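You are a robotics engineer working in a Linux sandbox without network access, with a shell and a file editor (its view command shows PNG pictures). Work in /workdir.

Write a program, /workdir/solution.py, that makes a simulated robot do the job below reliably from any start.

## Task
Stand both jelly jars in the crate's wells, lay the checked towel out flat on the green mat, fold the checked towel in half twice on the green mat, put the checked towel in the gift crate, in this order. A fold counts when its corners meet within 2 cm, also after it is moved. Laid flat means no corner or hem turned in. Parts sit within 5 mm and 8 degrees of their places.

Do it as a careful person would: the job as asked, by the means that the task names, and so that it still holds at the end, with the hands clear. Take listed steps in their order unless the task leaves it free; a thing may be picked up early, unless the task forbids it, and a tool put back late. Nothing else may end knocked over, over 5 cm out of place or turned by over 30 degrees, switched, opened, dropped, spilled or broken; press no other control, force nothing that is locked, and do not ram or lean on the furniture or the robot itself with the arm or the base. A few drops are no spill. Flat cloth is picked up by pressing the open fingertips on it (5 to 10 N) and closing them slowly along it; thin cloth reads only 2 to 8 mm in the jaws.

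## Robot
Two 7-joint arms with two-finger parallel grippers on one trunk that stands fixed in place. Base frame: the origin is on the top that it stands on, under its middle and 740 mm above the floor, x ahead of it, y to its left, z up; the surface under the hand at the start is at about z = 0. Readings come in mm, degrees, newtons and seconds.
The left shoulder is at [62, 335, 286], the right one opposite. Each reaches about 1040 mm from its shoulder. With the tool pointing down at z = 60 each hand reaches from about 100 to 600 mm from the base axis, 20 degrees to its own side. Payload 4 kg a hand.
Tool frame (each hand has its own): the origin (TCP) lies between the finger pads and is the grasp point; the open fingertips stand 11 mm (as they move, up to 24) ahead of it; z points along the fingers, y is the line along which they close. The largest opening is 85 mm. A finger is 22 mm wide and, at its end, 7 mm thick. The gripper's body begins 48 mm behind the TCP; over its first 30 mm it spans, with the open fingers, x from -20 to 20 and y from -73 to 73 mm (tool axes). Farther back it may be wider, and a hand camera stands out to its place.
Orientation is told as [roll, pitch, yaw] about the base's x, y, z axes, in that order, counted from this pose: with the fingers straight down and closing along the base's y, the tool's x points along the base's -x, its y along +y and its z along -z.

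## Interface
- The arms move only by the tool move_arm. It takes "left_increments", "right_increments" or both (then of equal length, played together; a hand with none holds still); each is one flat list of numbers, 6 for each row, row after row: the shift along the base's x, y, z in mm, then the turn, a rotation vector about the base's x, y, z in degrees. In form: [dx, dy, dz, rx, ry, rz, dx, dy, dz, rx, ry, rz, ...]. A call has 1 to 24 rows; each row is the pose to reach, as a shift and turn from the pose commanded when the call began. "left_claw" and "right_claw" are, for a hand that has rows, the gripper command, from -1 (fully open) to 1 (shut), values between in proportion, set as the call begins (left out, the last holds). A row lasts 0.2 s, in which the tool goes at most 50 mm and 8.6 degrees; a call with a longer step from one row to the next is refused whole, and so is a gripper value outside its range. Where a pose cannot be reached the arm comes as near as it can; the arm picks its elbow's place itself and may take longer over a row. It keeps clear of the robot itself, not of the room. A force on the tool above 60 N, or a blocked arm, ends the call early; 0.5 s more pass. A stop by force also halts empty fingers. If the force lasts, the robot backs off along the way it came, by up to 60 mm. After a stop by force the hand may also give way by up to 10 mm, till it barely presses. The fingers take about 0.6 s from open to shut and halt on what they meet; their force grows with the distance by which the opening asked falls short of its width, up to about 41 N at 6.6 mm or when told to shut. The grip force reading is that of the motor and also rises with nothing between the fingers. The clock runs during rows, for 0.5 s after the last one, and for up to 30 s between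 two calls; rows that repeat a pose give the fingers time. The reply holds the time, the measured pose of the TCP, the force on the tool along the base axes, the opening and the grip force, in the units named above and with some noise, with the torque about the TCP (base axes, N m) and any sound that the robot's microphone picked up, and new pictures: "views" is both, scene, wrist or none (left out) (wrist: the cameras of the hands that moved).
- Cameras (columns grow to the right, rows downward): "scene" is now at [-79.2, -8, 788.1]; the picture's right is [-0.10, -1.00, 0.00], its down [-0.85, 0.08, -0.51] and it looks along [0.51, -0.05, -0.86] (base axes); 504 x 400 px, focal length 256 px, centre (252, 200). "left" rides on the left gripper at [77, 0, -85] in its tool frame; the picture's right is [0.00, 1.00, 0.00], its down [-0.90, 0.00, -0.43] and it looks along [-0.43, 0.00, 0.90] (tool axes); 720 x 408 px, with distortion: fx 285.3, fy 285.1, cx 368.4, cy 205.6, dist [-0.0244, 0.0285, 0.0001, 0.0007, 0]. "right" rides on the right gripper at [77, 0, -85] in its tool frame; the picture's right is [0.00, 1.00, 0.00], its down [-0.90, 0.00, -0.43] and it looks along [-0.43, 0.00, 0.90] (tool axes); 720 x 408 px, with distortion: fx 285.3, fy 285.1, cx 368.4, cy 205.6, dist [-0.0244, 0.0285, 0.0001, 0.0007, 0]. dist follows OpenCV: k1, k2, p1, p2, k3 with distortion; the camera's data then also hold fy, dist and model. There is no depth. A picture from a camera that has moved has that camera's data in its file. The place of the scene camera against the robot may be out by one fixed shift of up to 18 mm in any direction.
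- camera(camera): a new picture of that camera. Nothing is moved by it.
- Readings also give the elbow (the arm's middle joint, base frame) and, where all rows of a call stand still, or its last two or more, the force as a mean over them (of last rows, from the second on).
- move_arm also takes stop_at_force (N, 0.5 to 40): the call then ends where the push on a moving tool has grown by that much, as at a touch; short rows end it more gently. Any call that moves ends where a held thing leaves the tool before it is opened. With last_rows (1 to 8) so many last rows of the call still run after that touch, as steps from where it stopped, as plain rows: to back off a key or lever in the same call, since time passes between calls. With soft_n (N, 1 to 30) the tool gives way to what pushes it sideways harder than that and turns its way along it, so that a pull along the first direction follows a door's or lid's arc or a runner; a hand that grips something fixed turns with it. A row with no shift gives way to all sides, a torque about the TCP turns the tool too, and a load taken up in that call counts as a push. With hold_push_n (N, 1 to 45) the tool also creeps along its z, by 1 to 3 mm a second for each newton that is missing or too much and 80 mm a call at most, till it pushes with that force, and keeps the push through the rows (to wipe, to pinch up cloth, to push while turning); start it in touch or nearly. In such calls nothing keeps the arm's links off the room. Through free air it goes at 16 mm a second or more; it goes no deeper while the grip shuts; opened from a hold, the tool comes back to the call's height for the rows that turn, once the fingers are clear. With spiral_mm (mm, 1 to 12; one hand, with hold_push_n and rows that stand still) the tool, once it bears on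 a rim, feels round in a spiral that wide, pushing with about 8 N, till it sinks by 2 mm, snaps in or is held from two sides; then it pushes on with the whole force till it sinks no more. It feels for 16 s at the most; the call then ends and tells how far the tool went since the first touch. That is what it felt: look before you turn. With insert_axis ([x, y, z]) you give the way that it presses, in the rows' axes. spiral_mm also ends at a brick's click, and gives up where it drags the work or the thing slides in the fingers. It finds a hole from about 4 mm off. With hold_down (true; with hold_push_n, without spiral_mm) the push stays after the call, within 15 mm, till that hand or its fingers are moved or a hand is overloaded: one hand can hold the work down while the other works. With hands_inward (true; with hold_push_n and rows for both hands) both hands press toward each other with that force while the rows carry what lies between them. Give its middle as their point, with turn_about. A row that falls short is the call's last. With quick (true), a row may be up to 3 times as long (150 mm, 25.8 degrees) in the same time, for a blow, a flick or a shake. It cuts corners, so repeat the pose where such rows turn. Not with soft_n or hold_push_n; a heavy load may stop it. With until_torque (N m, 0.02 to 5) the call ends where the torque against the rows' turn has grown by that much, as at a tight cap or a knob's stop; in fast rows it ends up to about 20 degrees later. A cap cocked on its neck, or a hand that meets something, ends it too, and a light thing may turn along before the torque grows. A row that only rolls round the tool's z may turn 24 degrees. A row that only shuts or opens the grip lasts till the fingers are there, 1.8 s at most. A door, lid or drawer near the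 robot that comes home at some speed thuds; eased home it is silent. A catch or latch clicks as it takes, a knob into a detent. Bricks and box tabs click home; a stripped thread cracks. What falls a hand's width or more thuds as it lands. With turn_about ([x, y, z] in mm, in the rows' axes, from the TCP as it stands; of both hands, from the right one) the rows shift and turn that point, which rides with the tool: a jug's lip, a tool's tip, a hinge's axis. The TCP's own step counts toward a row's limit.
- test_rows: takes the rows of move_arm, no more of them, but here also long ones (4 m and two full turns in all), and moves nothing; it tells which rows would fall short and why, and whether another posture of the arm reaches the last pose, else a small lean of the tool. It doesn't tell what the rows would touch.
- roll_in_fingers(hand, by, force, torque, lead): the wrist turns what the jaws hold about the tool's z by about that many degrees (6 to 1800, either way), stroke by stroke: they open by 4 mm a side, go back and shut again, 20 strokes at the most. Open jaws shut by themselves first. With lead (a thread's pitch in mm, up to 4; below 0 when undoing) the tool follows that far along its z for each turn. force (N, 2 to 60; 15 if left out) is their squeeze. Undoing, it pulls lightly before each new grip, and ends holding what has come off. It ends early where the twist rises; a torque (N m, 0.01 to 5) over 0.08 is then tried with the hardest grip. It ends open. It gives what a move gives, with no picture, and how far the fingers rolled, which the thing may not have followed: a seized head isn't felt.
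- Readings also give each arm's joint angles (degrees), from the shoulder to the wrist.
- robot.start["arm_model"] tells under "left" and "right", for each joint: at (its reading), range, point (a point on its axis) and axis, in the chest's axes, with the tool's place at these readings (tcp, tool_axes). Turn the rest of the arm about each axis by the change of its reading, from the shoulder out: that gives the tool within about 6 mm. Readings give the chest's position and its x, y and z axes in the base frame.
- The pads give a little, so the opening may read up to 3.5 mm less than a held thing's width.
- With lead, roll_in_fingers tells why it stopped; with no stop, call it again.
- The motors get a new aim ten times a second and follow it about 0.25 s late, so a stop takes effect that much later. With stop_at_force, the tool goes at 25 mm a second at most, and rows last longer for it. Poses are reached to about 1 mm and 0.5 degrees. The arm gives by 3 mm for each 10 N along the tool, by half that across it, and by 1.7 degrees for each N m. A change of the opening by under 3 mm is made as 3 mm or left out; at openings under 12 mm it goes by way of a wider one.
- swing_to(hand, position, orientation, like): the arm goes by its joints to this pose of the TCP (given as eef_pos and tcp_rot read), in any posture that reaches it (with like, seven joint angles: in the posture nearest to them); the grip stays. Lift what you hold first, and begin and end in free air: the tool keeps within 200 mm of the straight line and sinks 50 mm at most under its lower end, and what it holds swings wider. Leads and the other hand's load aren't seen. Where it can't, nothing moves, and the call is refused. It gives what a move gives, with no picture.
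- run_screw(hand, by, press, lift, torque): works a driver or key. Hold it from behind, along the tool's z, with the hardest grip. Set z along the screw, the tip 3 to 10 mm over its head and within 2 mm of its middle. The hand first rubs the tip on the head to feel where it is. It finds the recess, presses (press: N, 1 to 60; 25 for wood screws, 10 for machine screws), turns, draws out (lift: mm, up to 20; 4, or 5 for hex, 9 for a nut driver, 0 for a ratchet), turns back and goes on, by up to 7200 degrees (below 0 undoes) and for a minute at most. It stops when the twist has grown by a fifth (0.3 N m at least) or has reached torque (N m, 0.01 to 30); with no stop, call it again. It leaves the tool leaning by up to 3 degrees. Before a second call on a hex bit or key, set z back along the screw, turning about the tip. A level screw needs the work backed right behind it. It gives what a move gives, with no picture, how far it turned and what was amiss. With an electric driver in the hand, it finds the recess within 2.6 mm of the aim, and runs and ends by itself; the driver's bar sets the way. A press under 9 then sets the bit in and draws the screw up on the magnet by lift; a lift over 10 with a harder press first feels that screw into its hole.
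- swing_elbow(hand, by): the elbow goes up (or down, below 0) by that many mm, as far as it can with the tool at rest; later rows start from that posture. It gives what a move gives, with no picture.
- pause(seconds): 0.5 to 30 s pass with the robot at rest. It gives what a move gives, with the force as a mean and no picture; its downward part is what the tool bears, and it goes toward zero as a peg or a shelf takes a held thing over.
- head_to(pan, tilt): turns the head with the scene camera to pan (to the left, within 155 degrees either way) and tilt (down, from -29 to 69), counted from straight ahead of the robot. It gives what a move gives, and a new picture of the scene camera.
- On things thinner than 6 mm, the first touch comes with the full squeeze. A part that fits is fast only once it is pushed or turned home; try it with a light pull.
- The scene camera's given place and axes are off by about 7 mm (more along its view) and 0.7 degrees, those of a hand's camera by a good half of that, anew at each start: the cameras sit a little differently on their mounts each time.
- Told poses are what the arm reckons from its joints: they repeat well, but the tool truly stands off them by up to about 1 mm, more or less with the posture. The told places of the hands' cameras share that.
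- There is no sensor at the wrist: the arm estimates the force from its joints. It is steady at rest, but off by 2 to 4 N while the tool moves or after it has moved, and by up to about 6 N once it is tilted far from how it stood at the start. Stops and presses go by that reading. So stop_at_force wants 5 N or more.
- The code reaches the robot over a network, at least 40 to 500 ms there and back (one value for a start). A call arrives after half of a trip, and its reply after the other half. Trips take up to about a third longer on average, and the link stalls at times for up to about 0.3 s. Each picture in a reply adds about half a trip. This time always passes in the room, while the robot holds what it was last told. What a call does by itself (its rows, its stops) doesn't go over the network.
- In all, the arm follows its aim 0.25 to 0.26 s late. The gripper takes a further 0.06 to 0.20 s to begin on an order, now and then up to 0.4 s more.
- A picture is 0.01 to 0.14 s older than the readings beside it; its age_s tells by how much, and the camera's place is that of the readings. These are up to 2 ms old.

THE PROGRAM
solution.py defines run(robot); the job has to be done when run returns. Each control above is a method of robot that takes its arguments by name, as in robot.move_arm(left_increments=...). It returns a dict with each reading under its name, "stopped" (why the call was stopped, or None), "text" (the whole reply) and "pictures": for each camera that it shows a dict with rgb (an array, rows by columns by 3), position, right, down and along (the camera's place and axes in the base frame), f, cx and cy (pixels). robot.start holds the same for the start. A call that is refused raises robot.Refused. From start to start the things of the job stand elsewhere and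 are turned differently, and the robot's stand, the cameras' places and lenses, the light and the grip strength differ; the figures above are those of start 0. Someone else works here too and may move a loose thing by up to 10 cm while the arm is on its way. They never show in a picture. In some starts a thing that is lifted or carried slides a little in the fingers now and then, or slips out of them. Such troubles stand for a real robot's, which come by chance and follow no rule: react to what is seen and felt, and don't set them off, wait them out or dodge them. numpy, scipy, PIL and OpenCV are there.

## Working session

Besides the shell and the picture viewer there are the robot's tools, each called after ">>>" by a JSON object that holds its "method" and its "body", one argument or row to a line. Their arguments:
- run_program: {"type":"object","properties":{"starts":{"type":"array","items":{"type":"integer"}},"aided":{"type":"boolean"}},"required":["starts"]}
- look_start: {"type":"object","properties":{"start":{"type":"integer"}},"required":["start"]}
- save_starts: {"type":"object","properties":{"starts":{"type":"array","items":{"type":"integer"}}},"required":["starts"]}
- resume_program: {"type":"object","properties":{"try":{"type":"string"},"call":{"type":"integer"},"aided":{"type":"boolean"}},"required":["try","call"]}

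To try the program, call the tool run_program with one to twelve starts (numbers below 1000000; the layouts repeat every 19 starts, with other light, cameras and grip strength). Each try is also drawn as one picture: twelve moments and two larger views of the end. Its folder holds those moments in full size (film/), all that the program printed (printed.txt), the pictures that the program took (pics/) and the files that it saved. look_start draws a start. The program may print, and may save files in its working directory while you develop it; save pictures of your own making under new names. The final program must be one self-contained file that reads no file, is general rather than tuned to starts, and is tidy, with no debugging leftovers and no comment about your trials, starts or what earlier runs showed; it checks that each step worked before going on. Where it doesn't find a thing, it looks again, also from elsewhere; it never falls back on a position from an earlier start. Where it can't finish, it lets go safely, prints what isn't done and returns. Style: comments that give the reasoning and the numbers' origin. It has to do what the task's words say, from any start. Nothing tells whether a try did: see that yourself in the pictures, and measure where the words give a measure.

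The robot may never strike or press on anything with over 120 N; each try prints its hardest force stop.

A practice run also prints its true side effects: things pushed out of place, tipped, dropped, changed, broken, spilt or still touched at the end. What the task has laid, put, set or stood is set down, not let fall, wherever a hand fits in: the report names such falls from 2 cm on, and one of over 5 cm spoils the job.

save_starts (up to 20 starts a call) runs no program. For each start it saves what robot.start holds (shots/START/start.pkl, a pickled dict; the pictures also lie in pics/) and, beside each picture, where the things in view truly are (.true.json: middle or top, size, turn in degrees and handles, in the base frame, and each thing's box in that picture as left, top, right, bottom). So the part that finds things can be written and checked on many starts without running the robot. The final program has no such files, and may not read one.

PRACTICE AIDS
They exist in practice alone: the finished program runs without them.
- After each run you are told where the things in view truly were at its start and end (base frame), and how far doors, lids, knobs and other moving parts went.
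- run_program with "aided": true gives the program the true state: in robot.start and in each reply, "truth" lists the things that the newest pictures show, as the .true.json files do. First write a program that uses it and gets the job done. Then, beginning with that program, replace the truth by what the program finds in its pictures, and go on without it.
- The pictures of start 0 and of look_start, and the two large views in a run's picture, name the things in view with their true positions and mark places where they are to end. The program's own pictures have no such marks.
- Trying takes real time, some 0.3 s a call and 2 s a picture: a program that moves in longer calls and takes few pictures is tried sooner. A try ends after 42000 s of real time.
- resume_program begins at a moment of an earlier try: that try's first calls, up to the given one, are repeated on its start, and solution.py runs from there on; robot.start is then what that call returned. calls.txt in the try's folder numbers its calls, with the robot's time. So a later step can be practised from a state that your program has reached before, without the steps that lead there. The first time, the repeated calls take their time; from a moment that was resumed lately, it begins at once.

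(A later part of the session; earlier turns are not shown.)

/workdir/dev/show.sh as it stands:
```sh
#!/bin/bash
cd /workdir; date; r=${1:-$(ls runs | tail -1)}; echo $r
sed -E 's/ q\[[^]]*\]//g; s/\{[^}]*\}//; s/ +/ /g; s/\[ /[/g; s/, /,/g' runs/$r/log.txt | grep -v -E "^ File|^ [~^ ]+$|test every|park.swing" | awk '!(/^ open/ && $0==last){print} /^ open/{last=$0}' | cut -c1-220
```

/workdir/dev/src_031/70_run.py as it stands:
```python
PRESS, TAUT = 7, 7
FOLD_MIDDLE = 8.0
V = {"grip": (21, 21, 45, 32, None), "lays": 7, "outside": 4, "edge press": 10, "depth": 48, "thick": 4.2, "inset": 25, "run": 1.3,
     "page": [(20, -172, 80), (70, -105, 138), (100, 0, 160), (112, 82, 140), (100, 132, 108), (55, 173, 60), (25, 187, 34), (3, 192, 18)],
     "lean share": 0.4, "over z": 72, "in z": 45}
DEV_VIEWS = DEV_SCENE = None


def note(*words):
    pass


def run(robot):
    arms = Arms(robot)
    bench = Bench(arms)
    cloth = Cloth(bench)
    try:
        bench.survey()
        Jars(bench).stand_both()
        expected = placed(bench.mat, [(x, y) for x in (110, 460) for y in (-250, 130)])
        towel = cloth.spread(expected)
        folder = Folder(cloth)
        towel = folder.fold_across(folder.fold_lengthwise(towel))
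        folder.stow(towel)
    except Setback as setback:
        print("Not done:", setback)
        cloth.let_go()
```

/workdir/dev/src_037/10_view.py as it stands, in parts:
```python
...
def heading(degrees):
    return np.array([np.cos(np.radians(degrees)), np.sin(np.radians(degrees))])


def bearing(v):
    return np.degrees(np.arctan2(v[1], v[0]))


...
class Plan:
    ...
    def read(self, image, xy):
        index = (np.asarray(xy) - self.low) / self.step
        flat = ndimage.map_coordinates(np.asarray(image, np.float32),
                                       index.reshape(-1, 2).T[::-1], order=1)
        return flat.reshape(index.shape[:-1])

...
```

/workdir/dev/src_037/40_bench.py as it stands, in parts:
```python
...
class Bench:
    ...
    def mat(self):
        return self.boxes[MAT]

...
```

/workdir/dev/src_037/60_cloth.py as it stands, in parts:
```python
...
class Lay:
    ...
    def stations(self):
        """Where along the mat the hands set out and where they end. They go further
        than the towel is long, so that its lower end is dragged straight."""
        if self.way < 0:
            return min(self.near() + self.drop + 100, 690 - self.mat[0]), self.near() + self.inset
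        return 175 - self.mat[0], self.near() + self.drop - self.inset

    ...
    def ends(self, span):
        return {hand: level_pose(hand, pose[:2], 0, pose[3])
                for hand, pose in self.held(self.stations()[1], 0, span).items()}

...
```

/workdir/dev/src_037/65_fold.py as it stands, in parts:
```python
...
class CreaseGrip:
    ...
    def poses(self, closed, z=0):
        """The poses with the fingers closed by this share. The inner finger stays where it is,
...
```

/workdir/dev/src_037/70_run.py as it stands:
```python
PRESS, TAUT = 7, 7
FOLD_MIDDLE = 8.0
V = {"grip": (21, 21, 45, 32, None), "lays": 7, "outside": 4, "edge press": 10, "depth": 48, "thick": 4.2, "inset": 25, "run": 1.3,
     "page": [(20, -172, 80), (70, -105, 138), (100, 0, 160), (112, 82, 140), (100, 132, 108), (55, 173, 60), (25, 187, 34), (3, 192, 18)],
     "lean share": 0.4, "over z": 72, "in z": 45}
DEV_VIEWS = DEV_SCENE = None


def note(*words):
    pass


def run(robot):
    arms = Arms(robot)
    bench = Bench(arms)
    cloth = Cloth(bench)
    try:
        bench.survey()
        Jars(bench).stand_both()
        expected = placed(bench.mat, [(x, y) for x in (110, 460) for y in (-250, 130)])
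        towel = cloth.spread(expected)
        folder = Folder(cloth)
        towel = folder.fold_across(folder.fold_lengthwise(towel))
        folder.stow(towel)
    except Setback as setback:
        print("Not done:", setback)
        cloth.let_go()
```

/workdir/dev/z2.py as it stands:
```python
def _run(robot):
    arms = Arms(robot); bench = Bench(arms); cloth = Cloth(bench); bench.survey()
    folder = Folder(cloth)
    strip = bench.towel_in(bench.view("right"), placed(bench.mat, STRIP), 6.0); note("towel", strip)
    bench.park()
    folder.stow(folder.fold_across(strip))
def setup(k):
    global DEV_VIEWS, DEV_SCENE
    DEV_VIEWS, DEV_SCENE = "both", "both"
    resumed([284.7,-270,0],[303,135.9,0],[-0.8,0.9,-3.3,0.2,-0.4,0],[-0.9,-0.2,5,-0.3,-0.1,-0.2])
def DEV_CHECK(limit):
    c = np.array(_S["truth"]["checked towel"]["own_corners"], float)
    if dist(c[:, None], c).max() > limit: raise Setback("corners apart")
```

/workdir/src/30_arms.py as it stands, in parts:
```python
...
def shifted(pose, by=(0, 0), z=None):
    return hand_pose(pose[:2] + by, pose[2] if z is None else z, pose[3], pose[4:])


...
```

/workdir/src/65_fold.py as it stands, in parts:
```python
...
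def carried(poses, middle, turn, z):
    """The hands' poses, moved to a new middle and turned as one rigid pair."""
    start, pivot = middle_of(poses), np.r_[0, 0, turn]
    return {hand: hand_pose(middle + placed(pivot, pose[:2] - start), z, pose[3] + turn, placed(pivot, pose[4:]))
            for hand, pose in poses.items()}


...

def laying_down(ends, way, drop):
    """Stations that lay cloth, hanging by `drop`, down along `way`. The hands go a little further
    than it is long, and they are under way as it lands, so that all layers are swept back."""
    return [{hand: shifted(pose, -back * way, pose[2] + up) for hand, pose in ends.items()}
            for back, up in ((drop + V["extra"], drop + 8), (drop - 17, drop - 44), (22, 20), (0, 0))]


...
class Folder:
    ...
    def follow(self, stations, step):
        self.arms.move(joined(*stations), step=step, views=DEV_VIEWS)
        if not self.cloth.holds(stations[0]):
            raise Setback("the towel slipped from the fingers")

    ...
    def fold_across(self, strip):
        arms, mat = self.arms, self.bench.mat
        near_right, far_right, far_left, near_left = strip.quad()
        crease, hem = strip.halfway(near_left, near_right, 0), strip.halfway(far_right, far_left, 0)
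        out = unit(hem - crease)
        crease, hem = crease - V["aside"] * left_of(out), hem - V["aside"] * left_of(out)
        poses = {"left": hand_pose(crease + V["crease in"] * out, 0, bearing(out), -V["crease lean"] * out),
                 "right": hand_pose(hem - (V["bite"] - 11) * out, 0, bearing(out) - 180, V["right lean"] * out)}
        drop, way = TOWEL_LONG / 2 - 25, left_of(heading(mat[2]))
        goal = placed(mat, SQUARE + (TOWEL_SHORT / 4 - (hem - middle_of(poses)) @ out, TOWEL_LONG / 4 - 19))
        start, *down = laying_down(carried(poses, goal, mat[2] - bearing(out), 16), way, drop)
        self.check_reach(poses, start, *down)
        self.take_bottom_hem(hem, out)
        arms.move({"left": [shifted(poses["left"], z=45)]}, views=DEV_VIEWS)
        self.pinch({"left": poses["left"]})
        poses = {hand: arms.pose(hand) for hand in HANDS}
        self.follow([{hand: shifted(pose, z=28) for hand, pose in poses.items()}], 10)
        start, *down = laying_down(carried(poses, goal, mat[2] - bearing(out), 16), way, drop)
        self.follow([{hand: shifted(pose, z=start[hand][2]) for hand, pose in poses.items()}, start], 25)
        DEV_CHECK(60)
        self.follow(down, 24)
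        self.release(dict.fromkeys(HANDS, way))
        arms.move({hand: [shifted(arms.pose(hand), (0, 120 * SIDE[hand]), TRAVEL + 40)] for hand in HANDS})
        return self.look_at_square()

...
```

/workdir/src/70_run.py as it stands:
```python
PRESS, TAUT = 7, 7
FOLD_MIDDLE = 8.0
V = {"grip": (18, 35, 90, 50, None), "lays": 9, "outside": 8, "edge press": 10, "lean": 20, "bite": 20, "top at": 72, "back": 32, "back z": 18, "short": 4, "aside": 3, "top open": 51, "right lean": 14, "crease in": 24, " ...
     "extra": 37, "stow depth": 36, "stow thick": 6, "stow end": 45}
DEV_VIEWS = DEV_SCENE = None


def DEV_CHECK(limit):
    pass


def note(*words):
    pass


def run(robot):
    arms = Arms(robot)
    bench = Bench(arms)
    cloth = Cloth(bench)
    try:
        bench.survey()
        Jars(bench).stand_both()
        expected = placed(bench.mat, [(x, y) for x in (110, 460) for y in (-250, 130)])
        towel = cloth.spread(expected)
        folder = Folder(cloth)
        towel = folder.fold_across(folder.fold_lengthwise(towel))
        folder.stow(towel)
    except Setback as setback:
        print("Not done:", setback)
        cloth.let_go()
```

View /workdir/view/m.png

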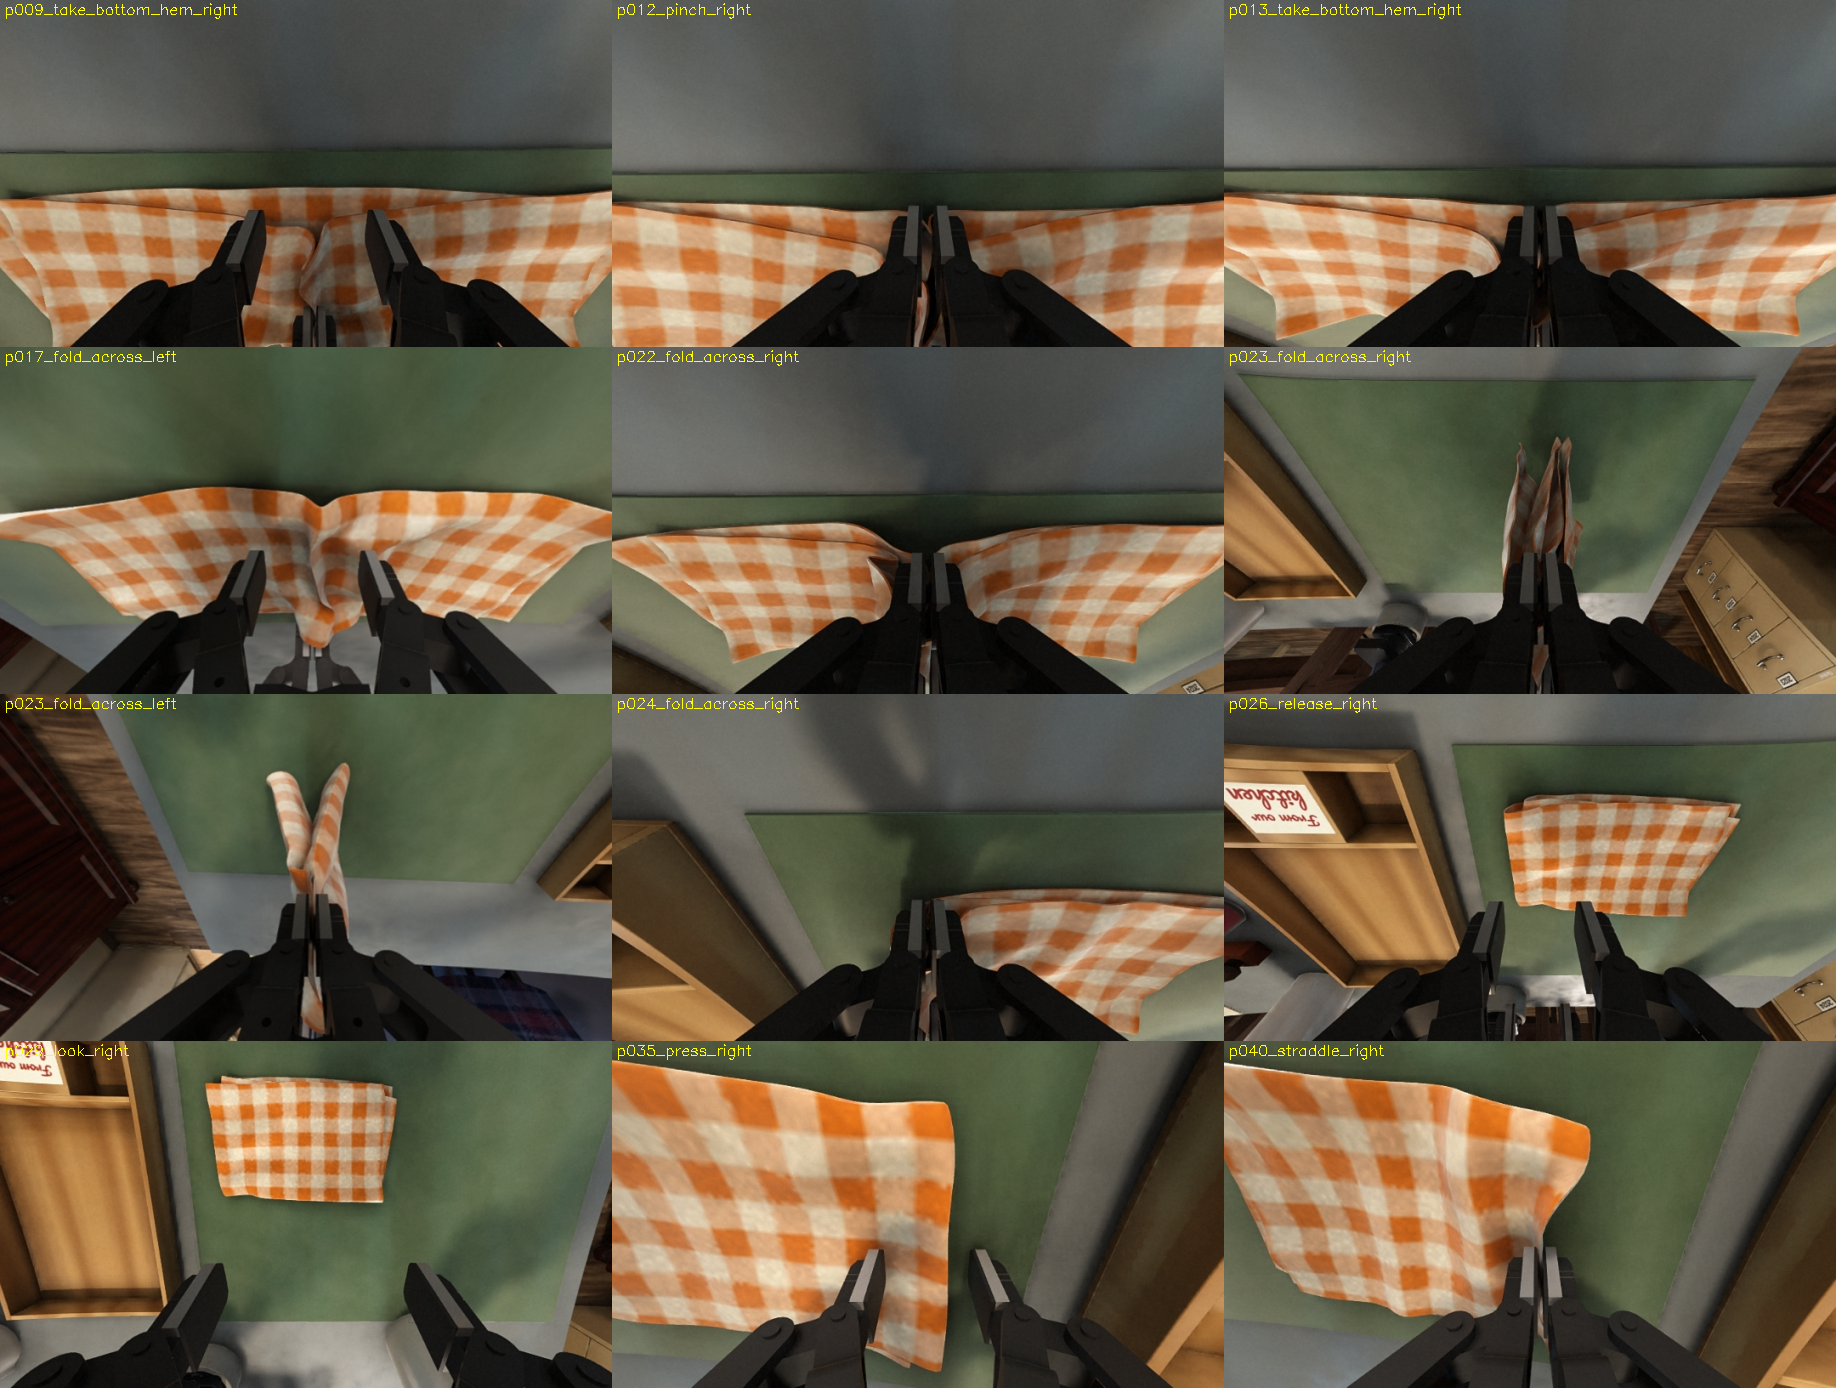

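```bash
cd /workdir; python3 - <<'E'
p='src/65_fold.py'; s=open(p).read()
s=s.replace('''def laying_down(ends, way, drop):''','''def laying_down(ends, way, drop, lower=0):''')
s=s.replace('''    return [{hand: shifted(pose, -back * way, pose[2] + up) for hand, pose in ends.items()}
            for back, up in ((drop + V["extra"], drop + 8), (drop - 17, drop - 44), (22, 20), (0, 0))]''','''    stations = []
    for back, up, slope in ((drop + V["extra"], drop + 8, 90), (drop - 17, drop - 44, 70), (22, 20, 10), (0, 0, 0)):
        slack = {"left": lower * heading(slope), "right": (0, 0)}
        stations.append({hand: shifted(pose, -(back + slack[hand][0]) * way, pose[2] + up - slack[hand][1])
                         for hand, pose in ends.items()})
    return stations''')
s=s.replace('''        start, *down = laying_down(carried(poses, goal, mat[2] - bearing(out), 16), way, drop)
        self.follow([{hand: shifted(pose, z=start''','''        poses["left"][:2] -= V["taut"] * out
        start, *down = laying_down(carried(poses, goal, mat[2] - bearing(out), 16), way, drop + 6, V["lower"])
        self.follow([{hand: shifted(pose, z=start''')
open(p,'w').write(s)
p='src/70_run.py'; s=open(p).read()
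s=s.replace('"crease in": 24,','"crease in": 24, "lower": 20, "taut": 3,').replace('"stow depth": 36','"stow depth": 48')
open(p,'w').write(s)
E
sed -i 's/DEV_VIEWS, DEV_SCENE = "both", "both"/DEV_VIEWS, DEV_SCENE = "wrist", "both"/' dev/z2.py; dev/build.sh dev/z2.py
```

```text
1646 solution.py
```

>>> {"method": "resume_program", "body": {
  "try": "039_start7",
  "call": 79,
  "aided": true
}}

```text
start 7: the program ran to its end; ended at 317 s after 46 calls; force stops 0; side effects: none; picture: runs/045_start7/film.png
truly, at the start (base frame, mm): cactus jelly jar middle [473.0, 343.0, 41.0], turned 130.0 degrees; cactus jelly jar middle [281.0, 343.0, 41.0], turned -121.0 degrees; checked towel middle [612.0, -312.0, 19.0], its own corners [[735.0, -411.0, 16.0], [636.0, -414.0, 5.0], [522.0, -248.0, 1.0], [665.0, -242.0, 24.0]], 22% lying open; green mat top [285.0, -270.0, 2.0], turned 90.0 degrees; gift crate top [269.0, 135.0, 5.0], turned 90.0 degrees; gift crate middle [303.0, 135.0, 20.0], turned 90.0 degrees
truly, at the end (base frame, mm): cactus jelly jar middle [473.0, 343.0, 41.0], turned 130.0 degrees; cactus jelly jar middle [281.0, 343.0, 41.0], turned -121.0 degrees; checked towel middle [283.0, 139.0, 11.0], its own corners [[183.0, 73.0, 6.0], [196.0, 82.0, 6.0], [177.0, 64.0, 9.0], [174.0, 66.0, 6.0]], 27% lying open; green mat top [285.0, -270.0, 2.0], turned 90.0 degrees; gift crate top [269.0, 135.0, 5.0], turned 90.0 degrees; gift crate middle [303.0, 135.0, 20.0], turned 90.0 degrees; press lid middle [348.0, 515.0, 21.0], turned 90.0 degrees; press base middle [310.0, 730.0, 14.0], turned 90.0 degrees; press lever middle [190.0, 480.0, 25.0], turned 180.0 degrees
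0.49 | 0.25[23,54,32,2] | sim 317s wall 831s
```

```bash
cd /workdir; dev/show.sh | tail -n +8 | grep -v -E "pinch.press"
```

```text
7 take_bottom_hem.pinch t 232.7 l:[393.5 -258.4 7.7 -0.5 -19.9 0.2] F[-1.0,0.7,7.8] w6.5
8 fold_across.take_bottom_hem t 234.5 l:[360.3 -258.2 14. -0.5 -19.9 0.1] F[-0.8,-0.8,0.7] w1.9
 open 0.5 top 39.0 own [[443,-42,7],[453,-74,8],[457,-440,5],[443,-468,3]] d03 426 d12 366 d01 34 d23 31 dmax 426
9 fold_across.take_bottom_hem t 235.5 r:[451.1 -259.6 30.4 -180.5 0.1 -0.1] F[0.7,0.2,3.3] w51.1
10 take_bottom_hem.pinch t 236.3 r:[452.1 -259.6 7. -180.5 -0. -0.1] F[-1.4,0.4,1.8] w51.1
13 take_bottom_hem.pinch t 246.3 r:[453.1 -257.9 4.9 -180.5 -0.3 -0.1] F[0.3,2.1,8.0] w6.7
14 fold_across.take_bottom_hem t 247.9 r:[452. -258.5 10.8 -180.4 14.1 -0.2] F[-1.9,0.2,-0.6] w2.4
 open 0.47 top 47.0 own [[466,-63,8],[470,-94,8],[471,-422,4],[461,-450,3]] d03 387 d12 328 d01 31 d23 30 dmax 387
15 fold_across.take_bottom_hem t 249.3 l:[390.1 -258.1 15.8 -0.6 -20.3 0.2] F[-1.4,0.4,0.7] w1.9
 open 0.46 top 36.0 own [[466,-63,8],[470,-94,8],[472,-428,3],[461,-450,3]] d03 387 d12 334 d01 31 d23 25 dmax 387
16 fold_across.take_bottom_hem t 250.9 l:[390. -258.1 15.8 -0.6 -20.3 0.2] F[-1.3,0.3,0.6] w30.0
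 open 0.46 top 38.0 own [[466,-63,8],[470,-94,8],[472,-428,3],[460,-450,3]] d03 387 d12 334 d01 31 d23 25 dmax 387
17 fold_across.take_bottom_hem t 251.7 l:[372.4 -258.2 54.9 -0.6 -19.8 0.1] F[-0.8,0.0,0.3] w51.1
18 fold_across t 252.7 l:[339.4 -258.4 45.8 -0.6 -12. 0.3] F[0.5,0.1,0.5] w51.1
 open 0.46 top 39.0 own [[466,-63,8],[470,-94,8],[472,-428,3],[460,-450,3]] d03 387 d12 334 d01 31 d23 25 dmax 387
19 fold_across.pinch t 253.9 l:[338.6 -257.6 9.6 -0.7 -11.9 0. ] F[-0.5,0.5,0.8] w51.1
21 fold_across.pinch t 258.7 l:[341.3 -258.1 6.2 -0.5 -12.1 -0.1] F[-0.9,2.9,8.1] w6.0
 open 0.42 top 43.0 own [[450,-64,6],[458,-94,9],[461,-431,4],[446,-451,3]] d03 387 d12 337 d01 31 d23 25 dmax 387
22 fold_across t 259.9 l:[340.6 -257.7 24. -0.5 -12. -0.1] F[-0.3,0.0,-1.5] w6.0 r:[451.9 -259.2 27.8 -180.5 14. -0.2] F[-1.5,2.1,-1.5] w2.4
 open 0.43 top 57.0 own [[450,-65,6],[458,-95,8],[461,-431,4],[446,-451,3]] d03 386 d12 336 d01 31 d23 25 dmax 386
23 fold_across t 262.8 l:[316.3 -316.3 201.9 0.3 -13.1 3.5] F[-0.4,0.0,0.3] w3.1 r:[430.3 -316.3 222.6 -180. 13.9 -0.1] F[-0.1,2.1,1.3] w2.4
 open 0.07 top 246.0 own [[454,-295,31],[452,-295,41],[443,-327,31],[442,-314,23]] d03 24 d12 35 d01 10 d23 15 dmax 35
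24 fold_across t 267.0 l:[316.8 -101.2 18.1 0.2 -12.1 0.2] F[-0.1,-0.9,3.1] w3.6 r:[431.9 -79.2 17.5 -180. 14. 0.1] F[-0.8,0.3,4.0] w2.4
 open 0.25 top 50.0 own [[449,-256,3],[446,-224,3],[437,-277,5],[437,-277,3]] d03 24 d12 54 d01 32 d23 2 dmax 54
25 fold_across.release t 268.1 l:[317.1 -91.8 16.2 -0.2 -12.2 -0.1] F[-0.4,-0.5,1.0] w36.5 r:[430.2 -70.9 15.6 -180. 14. 0.1] F[-1.2,0.0,1.5] w36.5
26 fold_across.release t 269.8 l:[316.5 -92.6 140.9 -0.2 -12.2 0. ] F[-0.6,0.5,-0.1] w36.5 r:[430.2 -70.7 141.1 -180. 13.9 0. ] F[-1.3,0.7,-0.1] w36.5
 open 0.26 top 41.0 own [[449,-256,3],[446,-224,3],[438,-277,5],[437,-276,3]] d03 23 d12 54 d01 32 d23 2 dmax 54
27 fold_across t 271.2 l:[316.4 28. 178.8 -0.2 -12.2 0. ] F[-0.4,-0.5,1.0] w36.5 r:[429.8 -191.1 180. -179.9 14.1 0.1] F[-0.5,2.7,1.5] w36.5
29 look_at_towel.look t 276.1 l:[420.8 149.8 260.6 90.1 0.1 0.2] F[-0.7,-0.4,0.4] w85.2 r:[287.5 -169.4 217.2 -179.9 -11.7 0.3] F[2.0,0.7,2.0] w85.2
TOWEL 30 area 0.25 open 0.26 top 41.0 own [[449,-256,3],[446,-224,3],[438,-277,5],[437,-276,3]] d03 23 d12 54 d01 32 d23 2 dmax 54
NOTE quad [[291.0,-283.0],[452.0,-279.0],[434.0,-55.0],[293.0,-73.0]] sides [161.1 224.9 142.4 209.8] lacking [2.7 16.7 4.9 0.6] area 0.992
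31 stow t 286.4 l:[429.4 520. 300.4 90. -0.2 -0.1] F[0.0,-1.1,0.4] w85.2
33 stow.straddle t 291.4 r:[364.1 -80.1 68.9 7.8 -0.4 5.4] F[-0.2,1.7,2.5] w56.4
34 stow.straddle t 292.5 r:[365.2 -80.3 9.5 7.3 -0.6 5.4] F[-0.4,1.3,1.6] w56.4
35 straddle.press t 294.3 r:[365.6 -80.1 1.1 7.3 -0.6 5. ] F[-1.0,-0.2,8.1] w56.9
 open 0.26 top 36.0 own [[449,-256,3],[446,-224,3],[438,-277,5],[437,-277,3]] d03 24 d12 54 d01 32 d23 2 dmax 54
36 stow.straddle t 295.3 r:[365.8 -79.9 3.4 7.5 -1. 5.8] F[-2.8,8.5,12.2] w46.1
37 stow.straddle t 296.3 r:[367.5 -93.4 5.2 7.3 -1.1 7.6] F[-2.6,9.2,9.6] w32.4
38 stow.straddle t 297.8 r:[368.1 -103.2 5.6 7.3 -1.2 8.3] F[-0.1,5.2,10.0] w14.9
39 stow.straddle t 299.1 r:[368.6 -107. 6.1 7.2 -1. 7.3] F[-1.0,5.3,9.5] w8.4
 open 0.24 top 41.0 own [[449,-256,3],[446,-224,3],[438,-277,5],[437,-277,3]] d03 24 d12 54 d01 32 d23 2 dmax 54
40 stow.straddle t 300.7 r:[367.4 -110.5 24.1 7.2 -0.9 7.6] F[0.4,1.0,0.5] w3.6
 open 0.24 top 60.0 own [[449,-256,3],[446,-224,3],[438,-277,5],[437,-277,3]] d03 24 d12 54 d01 32 d23 2 dmax 54
41 stow t 303.5 r:[384.7 -225.8 246.4 7.1 -0.8 7.5] F[-0.8,1.4,-0.7] w3.6
 open 0.05 top 282.0 own [[442,-222,62],[430,-220,65],[447,-232,67],[438,-229,60]] d03 8 d12 21 d01 13 d23 12 dmax 21
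42 stow t 308.3 r:[140.5 136.6 198.9 -89.7 -0.2 -0.2] F[-0.4,0.8,2.3] w3.6
 open 0.06 top 235.0 own [[141,75,14],[144,90,17],[123,76,19],[126,80,13]] d03 16 d12 25 d01 16 d23 8 dmax 25
43 stow t 311.7 r:[348.4 135.3 22.5 -90.1 0.4 0.2] F[-1.6,0.5,0.8] w3.6
 open 0.23 top 59.0 own [[180,74,6],[193,82,6],[174,64,9],[171,66,6]] d03 12 d12 26 d01 15 d23 5 dmax 27
44 stow.release t 312.8 r:[356.5 135.1 21.5 -90.1 0.4 0.2] F[-2.5,0.6,1.0] w35.5
45 stow.release t 314.5 r:[356.2 135.9 141.1 -90.1 0.4 0.2] F[-0.3,-0.1,0.8] w35.5
 open 0.27 top 30.0 own [[183,73,6],[196,82,6],[177,64,9],[174,66,6]] d03 11 d12 26 d01 16 d23 5 dmax 27
46 stow.look t 316.9 r:[303. 29.3 214.9 -90. -0.3 -15. ] F[-0.7,2.3,-0.2] w84.7
```

```bash
cd /workdir; ls; ls runs | tail -15; wc -l src/*; cat dev/z2.py
```

```text
__pycache__
dev
pics
runs
shots
solution.py
src
start0
view
037_start18
037_start2
037_start3
037_start4
037_start5
037_start7
037_start9
038_start7
039_start7
040_start7
041_start7
042_start7
043_start7
044_start7
045_start7
   51 src/00_head.py
  248 src/10_view.py
    2 src/15_kinds.py
  225 src/20_towel.py
  197 src/30_arms.py
  125 src/40_bench.py
  132 src/50_jars.py
  342 src/60_cloth.py
  193 src/65_fold.py
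   30 src/70_run.py
 1545 total
def _run(robot):
    arms = Arms(robot); bench = Bench(arms); cloth = Cloth(bench); bench.survey()
    folder = Folder(cloth)
    strip = bench.towel_in(bench.view("right"), placed(bench.mat, STRIP), 6.0); note("towel", strip)
    bench.park()
    folder.stow(folder.fold_across(strip))
def setup(k):
    global DEV_VIEWS, DEV_SCENE
    DEV_VIEWS, DEV_SCENE = "wrist", "both"
    resumed([284.7,-270,0],[303,135.9,0],[-0.8,0.9,-3.3,0.2,-0.4,0],[-0.9,-0.2,5,-0.3,-0.1,-0.2])
def DEV_CHECK(limit):
    c = np.array(_S["truth"]["checked towel"]["own_corners"], float)
    if dist(c[:, None], c).max() > limit: raise Setback("corners apart")
```

```bash
cd /workdir; cat src/65_fold.py src/70_run.py
```

```text
# ---------------------------------------------------------------- folding and stowing

def carried(poses, middle, turn, z):
    """The hands' poses, moved to a new middle and turned as one rigid pair."""
    start, pivot = middle_of(poses), np.r_[0, 0, turn]
    return {hand: hand_pose(middle + placed(pivot, pose[:2] - start), z, pose[3] + turn, placed(pivot, pose[4:]))
            for hand, pose in poses.items()}


def middle_of(poses):
    return np.mean([pose[:2] for pose in poses.values()], 0)


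def joined(*stations):
    """Paths through stations, each of which gives a pose or a path for each hand."""
    return {hand: [pose for station in stations for pose in np.reshape(station[hand], (-1, 6))]
            for hand in stations[0]}


def level_pair(points, z, yaws):
    poses = {hand: level_pose(hand, points[hand], z, yaws[hand]) for hand in HANDS}
    if any(pose is None for pose in poses.values()):
        raise Setback("the towel is out of reach")
    return poses


def laying_down(ends, way, drop, lower=0):
    """Stations that lay cloth, hanging by `drop`, down along `way`. The hands go a little further
    than it is long, and they are under way as it lands, so that all layers are swept back."""
    stations = []
    for back, up, slope in ((drop + V["extra"], drop + 8, 90), (drop - 17, drop - 44, 70), (22, 20, 10), (0, 0, 0)):
        slack = {"left": lower * heading(slope), "right": (0, 0)}
        stations.append({hand: shifted(pose, -(back + slack[hand][0]) * way, pose[2] + up - slack[hand][1])
                         for hand, pose in ends.items()})
    return stations


class EdgeGrip:
    """The fingers astride an edge of the folded towel. A pinch from above takes the top
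    layer alone; a finger that comes along the mat from outside pushes up all layers."""

    def __init__(self, held, inward, opening, thickness):
        self.held, self.inward, self.opening, self.thickness = held, inward, opening, thickness

    def pose(self, closed, z=0):
        """The pose with the fingers closed by this share. The inner finger stays where it is,
        on the cloth, and the hand tilts to keep the outer one lower by the cloth's thickness."""
        width = self.opening * (1 - closed)
        tilt = min(np.degrees(self.thickness / (width + 7)), 7.5)
        return hand_pose(self.held[:2] - width / 2 * self.inward, z, self.held[3], self.held[4:] - tilt * self.inward)


class Folder:
    def __init__(self, cloth):
        self.cloth, self.bench, self.arms = cloth, cloth.bench, cloth.arms

    def check_reach(self, poses, *stations):
        if not self.arms.can_follow(joined(self.arms.over(poses), *stations)):
            raise Setback("the arms cannot follow the fold")

    def follow(self, stations, step):
        self.arms.move(joined(*stations), step=step, views=DEV_VIEWS)
        if not self.cloth.holds(stations[0]):
            raise Setback("the towel slipped from the fingers")

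    def release(self, ways):
        """Open, with room on the side to which the held cloth falls back, and rise."""
        arms = self.arms
        arms.move({hand: [shifted(arms.pose(hand), 8 * way)] for hand, way in ways.items()},
                  dict.fromkeys(ways, 36), rest=1)
        arms.move({hand: [shifted(arms.pose(hand), z=TRAVEL)] for hand in ways}, step=25, views=DEV_VIEWS)

    def look(self, middle, size, z):
        corners = middle + (np.array(size) / 2 + 28) * [(-1, -1), (-1, 1), (1, -1), (1, 1)]
        towel = self.bench.look_at_towel(placed(self.bench.mat, corners), z)
        note("towel", towel)
        self.cloth.misfit(towel, size)
        return towel

    def straddle(self, grips):
        arms = self.arms
        arms.move(arms.over({hand: grip.pose(0, 70) for hand, grip in grips.items()}),
                  {hand: grip.opening for hand, grip in grips.items()})
        arms.move({hand: [touching(grip.pose(0), 6)] for hand, grip in grips.items()}, step=35)
        arms.press(grips, V["edge press"], views=DEV_VIEWS)
        for closed in (0.22, 0.45, 0.7, 1):
            arms.move({hand: [grip.pose(closed, arms.pose(hand)[2])] for hand, grip in grips.items()},
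                      {hand: grip.opening * (1 - closed) for hand, grip in grips.items()},
                      rest=1 + 2 * (closed == 1), hold_push_n=V["edge press"], views=DEV_VIEWS if closed == 1 else None)
        self.follow([{hand: shifted(arms.pose(hand), z=28) for hand in grips}], 15)

    def fold_lengthwise(self, towel):
        arms, mat = self.arms, self.bench.mat
        near_right, far_right, far_left, near_left = towel.quad()
        points = {"left": towel.halfway(far_left, near_left, V["inset"]), "right": towel.halfway(near_right, far_right, V["inset"])}
        across = bearing(points["left"] - points["right"])
        poses = level_pair(points, 0, {"left": across, "right": across - 360})
        half = dist(*points.values()) / 2
        drop, back = TOWEL_SHORT / 2 - 25, -heading(mat[2])
        ends = level_pair({hand: placed(mat, STRIP + (19 - TOWEL_SHORT / 4, SIDE[hand] * half)) for hand in HANDS}, 14,
                          {"left": mat[2] + 90, "right": mat[2] - 270})
        start, *down = laying_down(ends, back, drop)
        up = [{hand: shifted(pose, z=start[hand][2]) for hand, pose in poses.items()}, start]
        self.check_reach(poses, *up, *down)
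        arms.move(arms.over({hand: shifted(pose, z=60) for hand, pose in poses.items()}), dict.fromkeys(HANDS, 51))
        arms.move({hand: [touching(pose, 6)] for hand, pose in poses.items()}, step=35)
        arms.press(HANDS, PRESS + 1)
        arms.move(dict.fromkeys(HANDS, []), dict.fromkeys(HANDS, 0), rest=4, hold_push_n=PRESS + 1)
        self.follow([{hand: shifted(arms.pose(hand), z=28) for hand in HANDS}], 15)
        self.follow(up, 30)
        self.follow(down, 24)
        self.release(dict.fromkeys(HANDS, back))
        return self.look_at_strip()

    def look_at_strip(self):
        return self.look(STRIP, (TOWEL_SHORT / 2, TOWEL_LONG), 6.0)

    def look_at_square(self):
        return self.look(SQUARE, (TOWEL_SHORT / 2, TOWEL_LONG / 2), 10.0)

    def pinch(self, poses):
        arms = self.arms
        arms.move({hand: [touching(pose, 6)] for hand, pose in poses.items()}, step=35)
        arms.press(poses, PRESS + 1, views=DEV_VIEWS)
        arms.move(dict.fromkeys(poses, []), dict.fromkeys(poses, 0), rest=4, hold_push_n=PRESS + 1, views=DEV_VIEWS)

    def take_bottom_hem(self, hem, out):
        arms = self.arms
        top = hand_pose(hem - V["top at"] * out, 0, bearing(out), -V["lean"] * out)
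        bottom = hand_pose(hem - (V["bite"] - 11) * out, 0, bearing(out) - 180)
        arms.move(arms.over({"left": shifted(top, z=60), "right": shifted(bottom, 20 * out, 60)}),
                  {"left": V["top open"], "right": 51})
        self.pinch({"left": top})
        top = arms.pose("left")
        self.follow([{"left": shifted(top, z=V["back z"])}, {"left": shifted(top, -V["back"] * out, V["back z"])}], 10)
        arms.move({"right": [shifted(bottom, z=30)]}, rest=1, views="wrist")
        self.pinch({"right": bottom})
        self.follow([{"right": hand_pose(arms.pose("right")[:2], 13, bottom[3], V["right lean"] * out)}], 10)
        self.follow([{"left": shifted(top, -V["short"] * out, 16)}], 10)
        arms.move({"left": []}, {"left": 30}, rest=2, views=DEV_VIEWS)
        arms.move({"left": [shifted(top, -20 * out, 55)]}, {"left": 51})

    def fold_across(self, strip):
        arms, mat = self.arms, self.bench.mat
        near_right, far_right, far_left, near_left = strip.quad()
        crease, hem = strip.halfway(near_left, near_right, 0), strip.halfway(far_right, far_left, 0)
        out = unit(hem - crease)
        crease, hem = crease - V["aside"] * left_of(out), hem - V["aside"] * left_of(out)
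        poses = {"left": hand_pose(crease + V["crease in"] * out, 0, bearing(out), -V["crease lean"] * out),
                 "right": hand_pose(hem - (V["bite"] - 11) * out, 0, bearing(out) - 180, V["right lean"] * out)}
        drop, way = TOWEL_LONG / 2 - 25, left_of(heading(mat[2]))
        goal = placed(mat, SQUARE + (TOWEL_SHORT / 4 - (hem - middle_of(poses)) @ out, TOWEL_LONG / 4 - 19))
        start, *down = laying_down(carried(poses, goal, mat[2] - bearing(out), 16), way, drop)
        self.check_reach(poses, start, *down)
        self.take_bottom_hem(hem, out)
        arms.move({"left": [shifted(poses["left"], z=45)]}, views=DEV_VIEWS)
        self.pinch({"left": poses["left"]})
        poses = {hand: arms.pose(hand) for hand in HANDS}
        self.follow([{hand: shifted(pose, z=28) for hand, pose in poses.items()}], 10)
        poses["left"][:2] -= V["taut"] * out
        start, *down = laying_down(carried(poses, goal, mat[2] - bearing(out), 16), way, drop + 6, V["lower"])
        self.follow([{hand: shifted(pose, z=start[hand][2]) for hand, pose in poses.items()}, start], 25)
        DEV_CHECK(60)
        self.follow(down, 24)
        self.release(dict.fromkeys(HANDS, way))
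        arms.move({hand: [shifted(arms.pose(hand), (0, 120 * SIDE[hand]), TRAVEL + 40)] for hand in HANDS})
        return self.look_at_square()

    def stow(self, square):
        arms, bench = self.arms, self.bench
        _, _, far, near = square.quad()
        along = unit(near - far)
        inward = left_of(along)
        held = level_pose("right", square.inside_edge((far + near) / 2, inward, V["stow depth"]), 0, bearing(-along))
        grip = EdgeGrip(held, inward, V["stow depth"] + V["outside"], V["stow thick"])
        poses, drop = {"right": grip.pose(1)}, TOWEL_LONG / 2 - V["stow depth"]
        ends = carried({"right": held}, placed(bench.crate, (V["stow end"], 0)), bench.crate[2] - 90 - held[3], 22)
        start, *down = laying_down(ends, heading(bench.crate[2]), drop)
        here, z = middle_of(poses), drop + CRATE.height + 35
        up = [carried(poses, here + 0.15 * drop * inward, 0, 0.6 * drop), carried(poses, here + 0.7 * drop * inward, 0, z)]
        over = [{"right": shifted(start["right"], z=z)}, start]
        arms.move(arms.over({"left": hand_pose((430, 520), 300, 90)}))
        self.check_reach({"right": grip.pose(0)}, *up, *over, *down)
        self.straddle({"right": grip})
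        self.follow(up, 25)
        self.follow(over, 25)
        self.follow(down, 24)
        self.release({"right": heading(bench.crate[2])})
        bench.look({"right": camera_pose(bench.crate[:2] + (0, -60), 340, -90, 15)})


STRIP, SQUARE = np.array([95.0, 15]), np.array([80.0, 100])

PRESS, TAUT = 7, 7
FOLD_MIDDLE = 8.0
V = {"grip": (18, 35, 90, 50, None), "lays": 9, "outside": 8, "edge press": 10, "lean": 20, "bite": 20, "top at": 72, "back": 32, "back z": 18, "short": 4, "aside": 3, "top open": 51, "right lean": 14, "crease in": 24, "lower": 20, "taut": 3, "crease lean": 12, "inset": 25,
     "extra": 37, "stow depth": 48, "stow thick": 6, "stow end": 45}
DEV_VIEWS = DEV_SCENE = None


def DEV_CHECK(limit):
    pass


def note(*words):
    pass


def run(robot):
    arms = Arms(robot)
    bench = Bench(arms)
    cloth = Cloth(bench)
    try:
        bench.survey()
        Jars(bench).stand_both()
        expected = placed(bench.mat, [(x, y) for x in (110, 460) for y in (-250, 130)])
        towel = cloth.spread(expected)
        folder = Folder(cloth)
        towel = folder.fold_across(folder.fold_lengthwise(towel))
        folder.stow(towel)
    except Setback as setback:
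        print("Not done:", setback)
        cloth.let_go()
```

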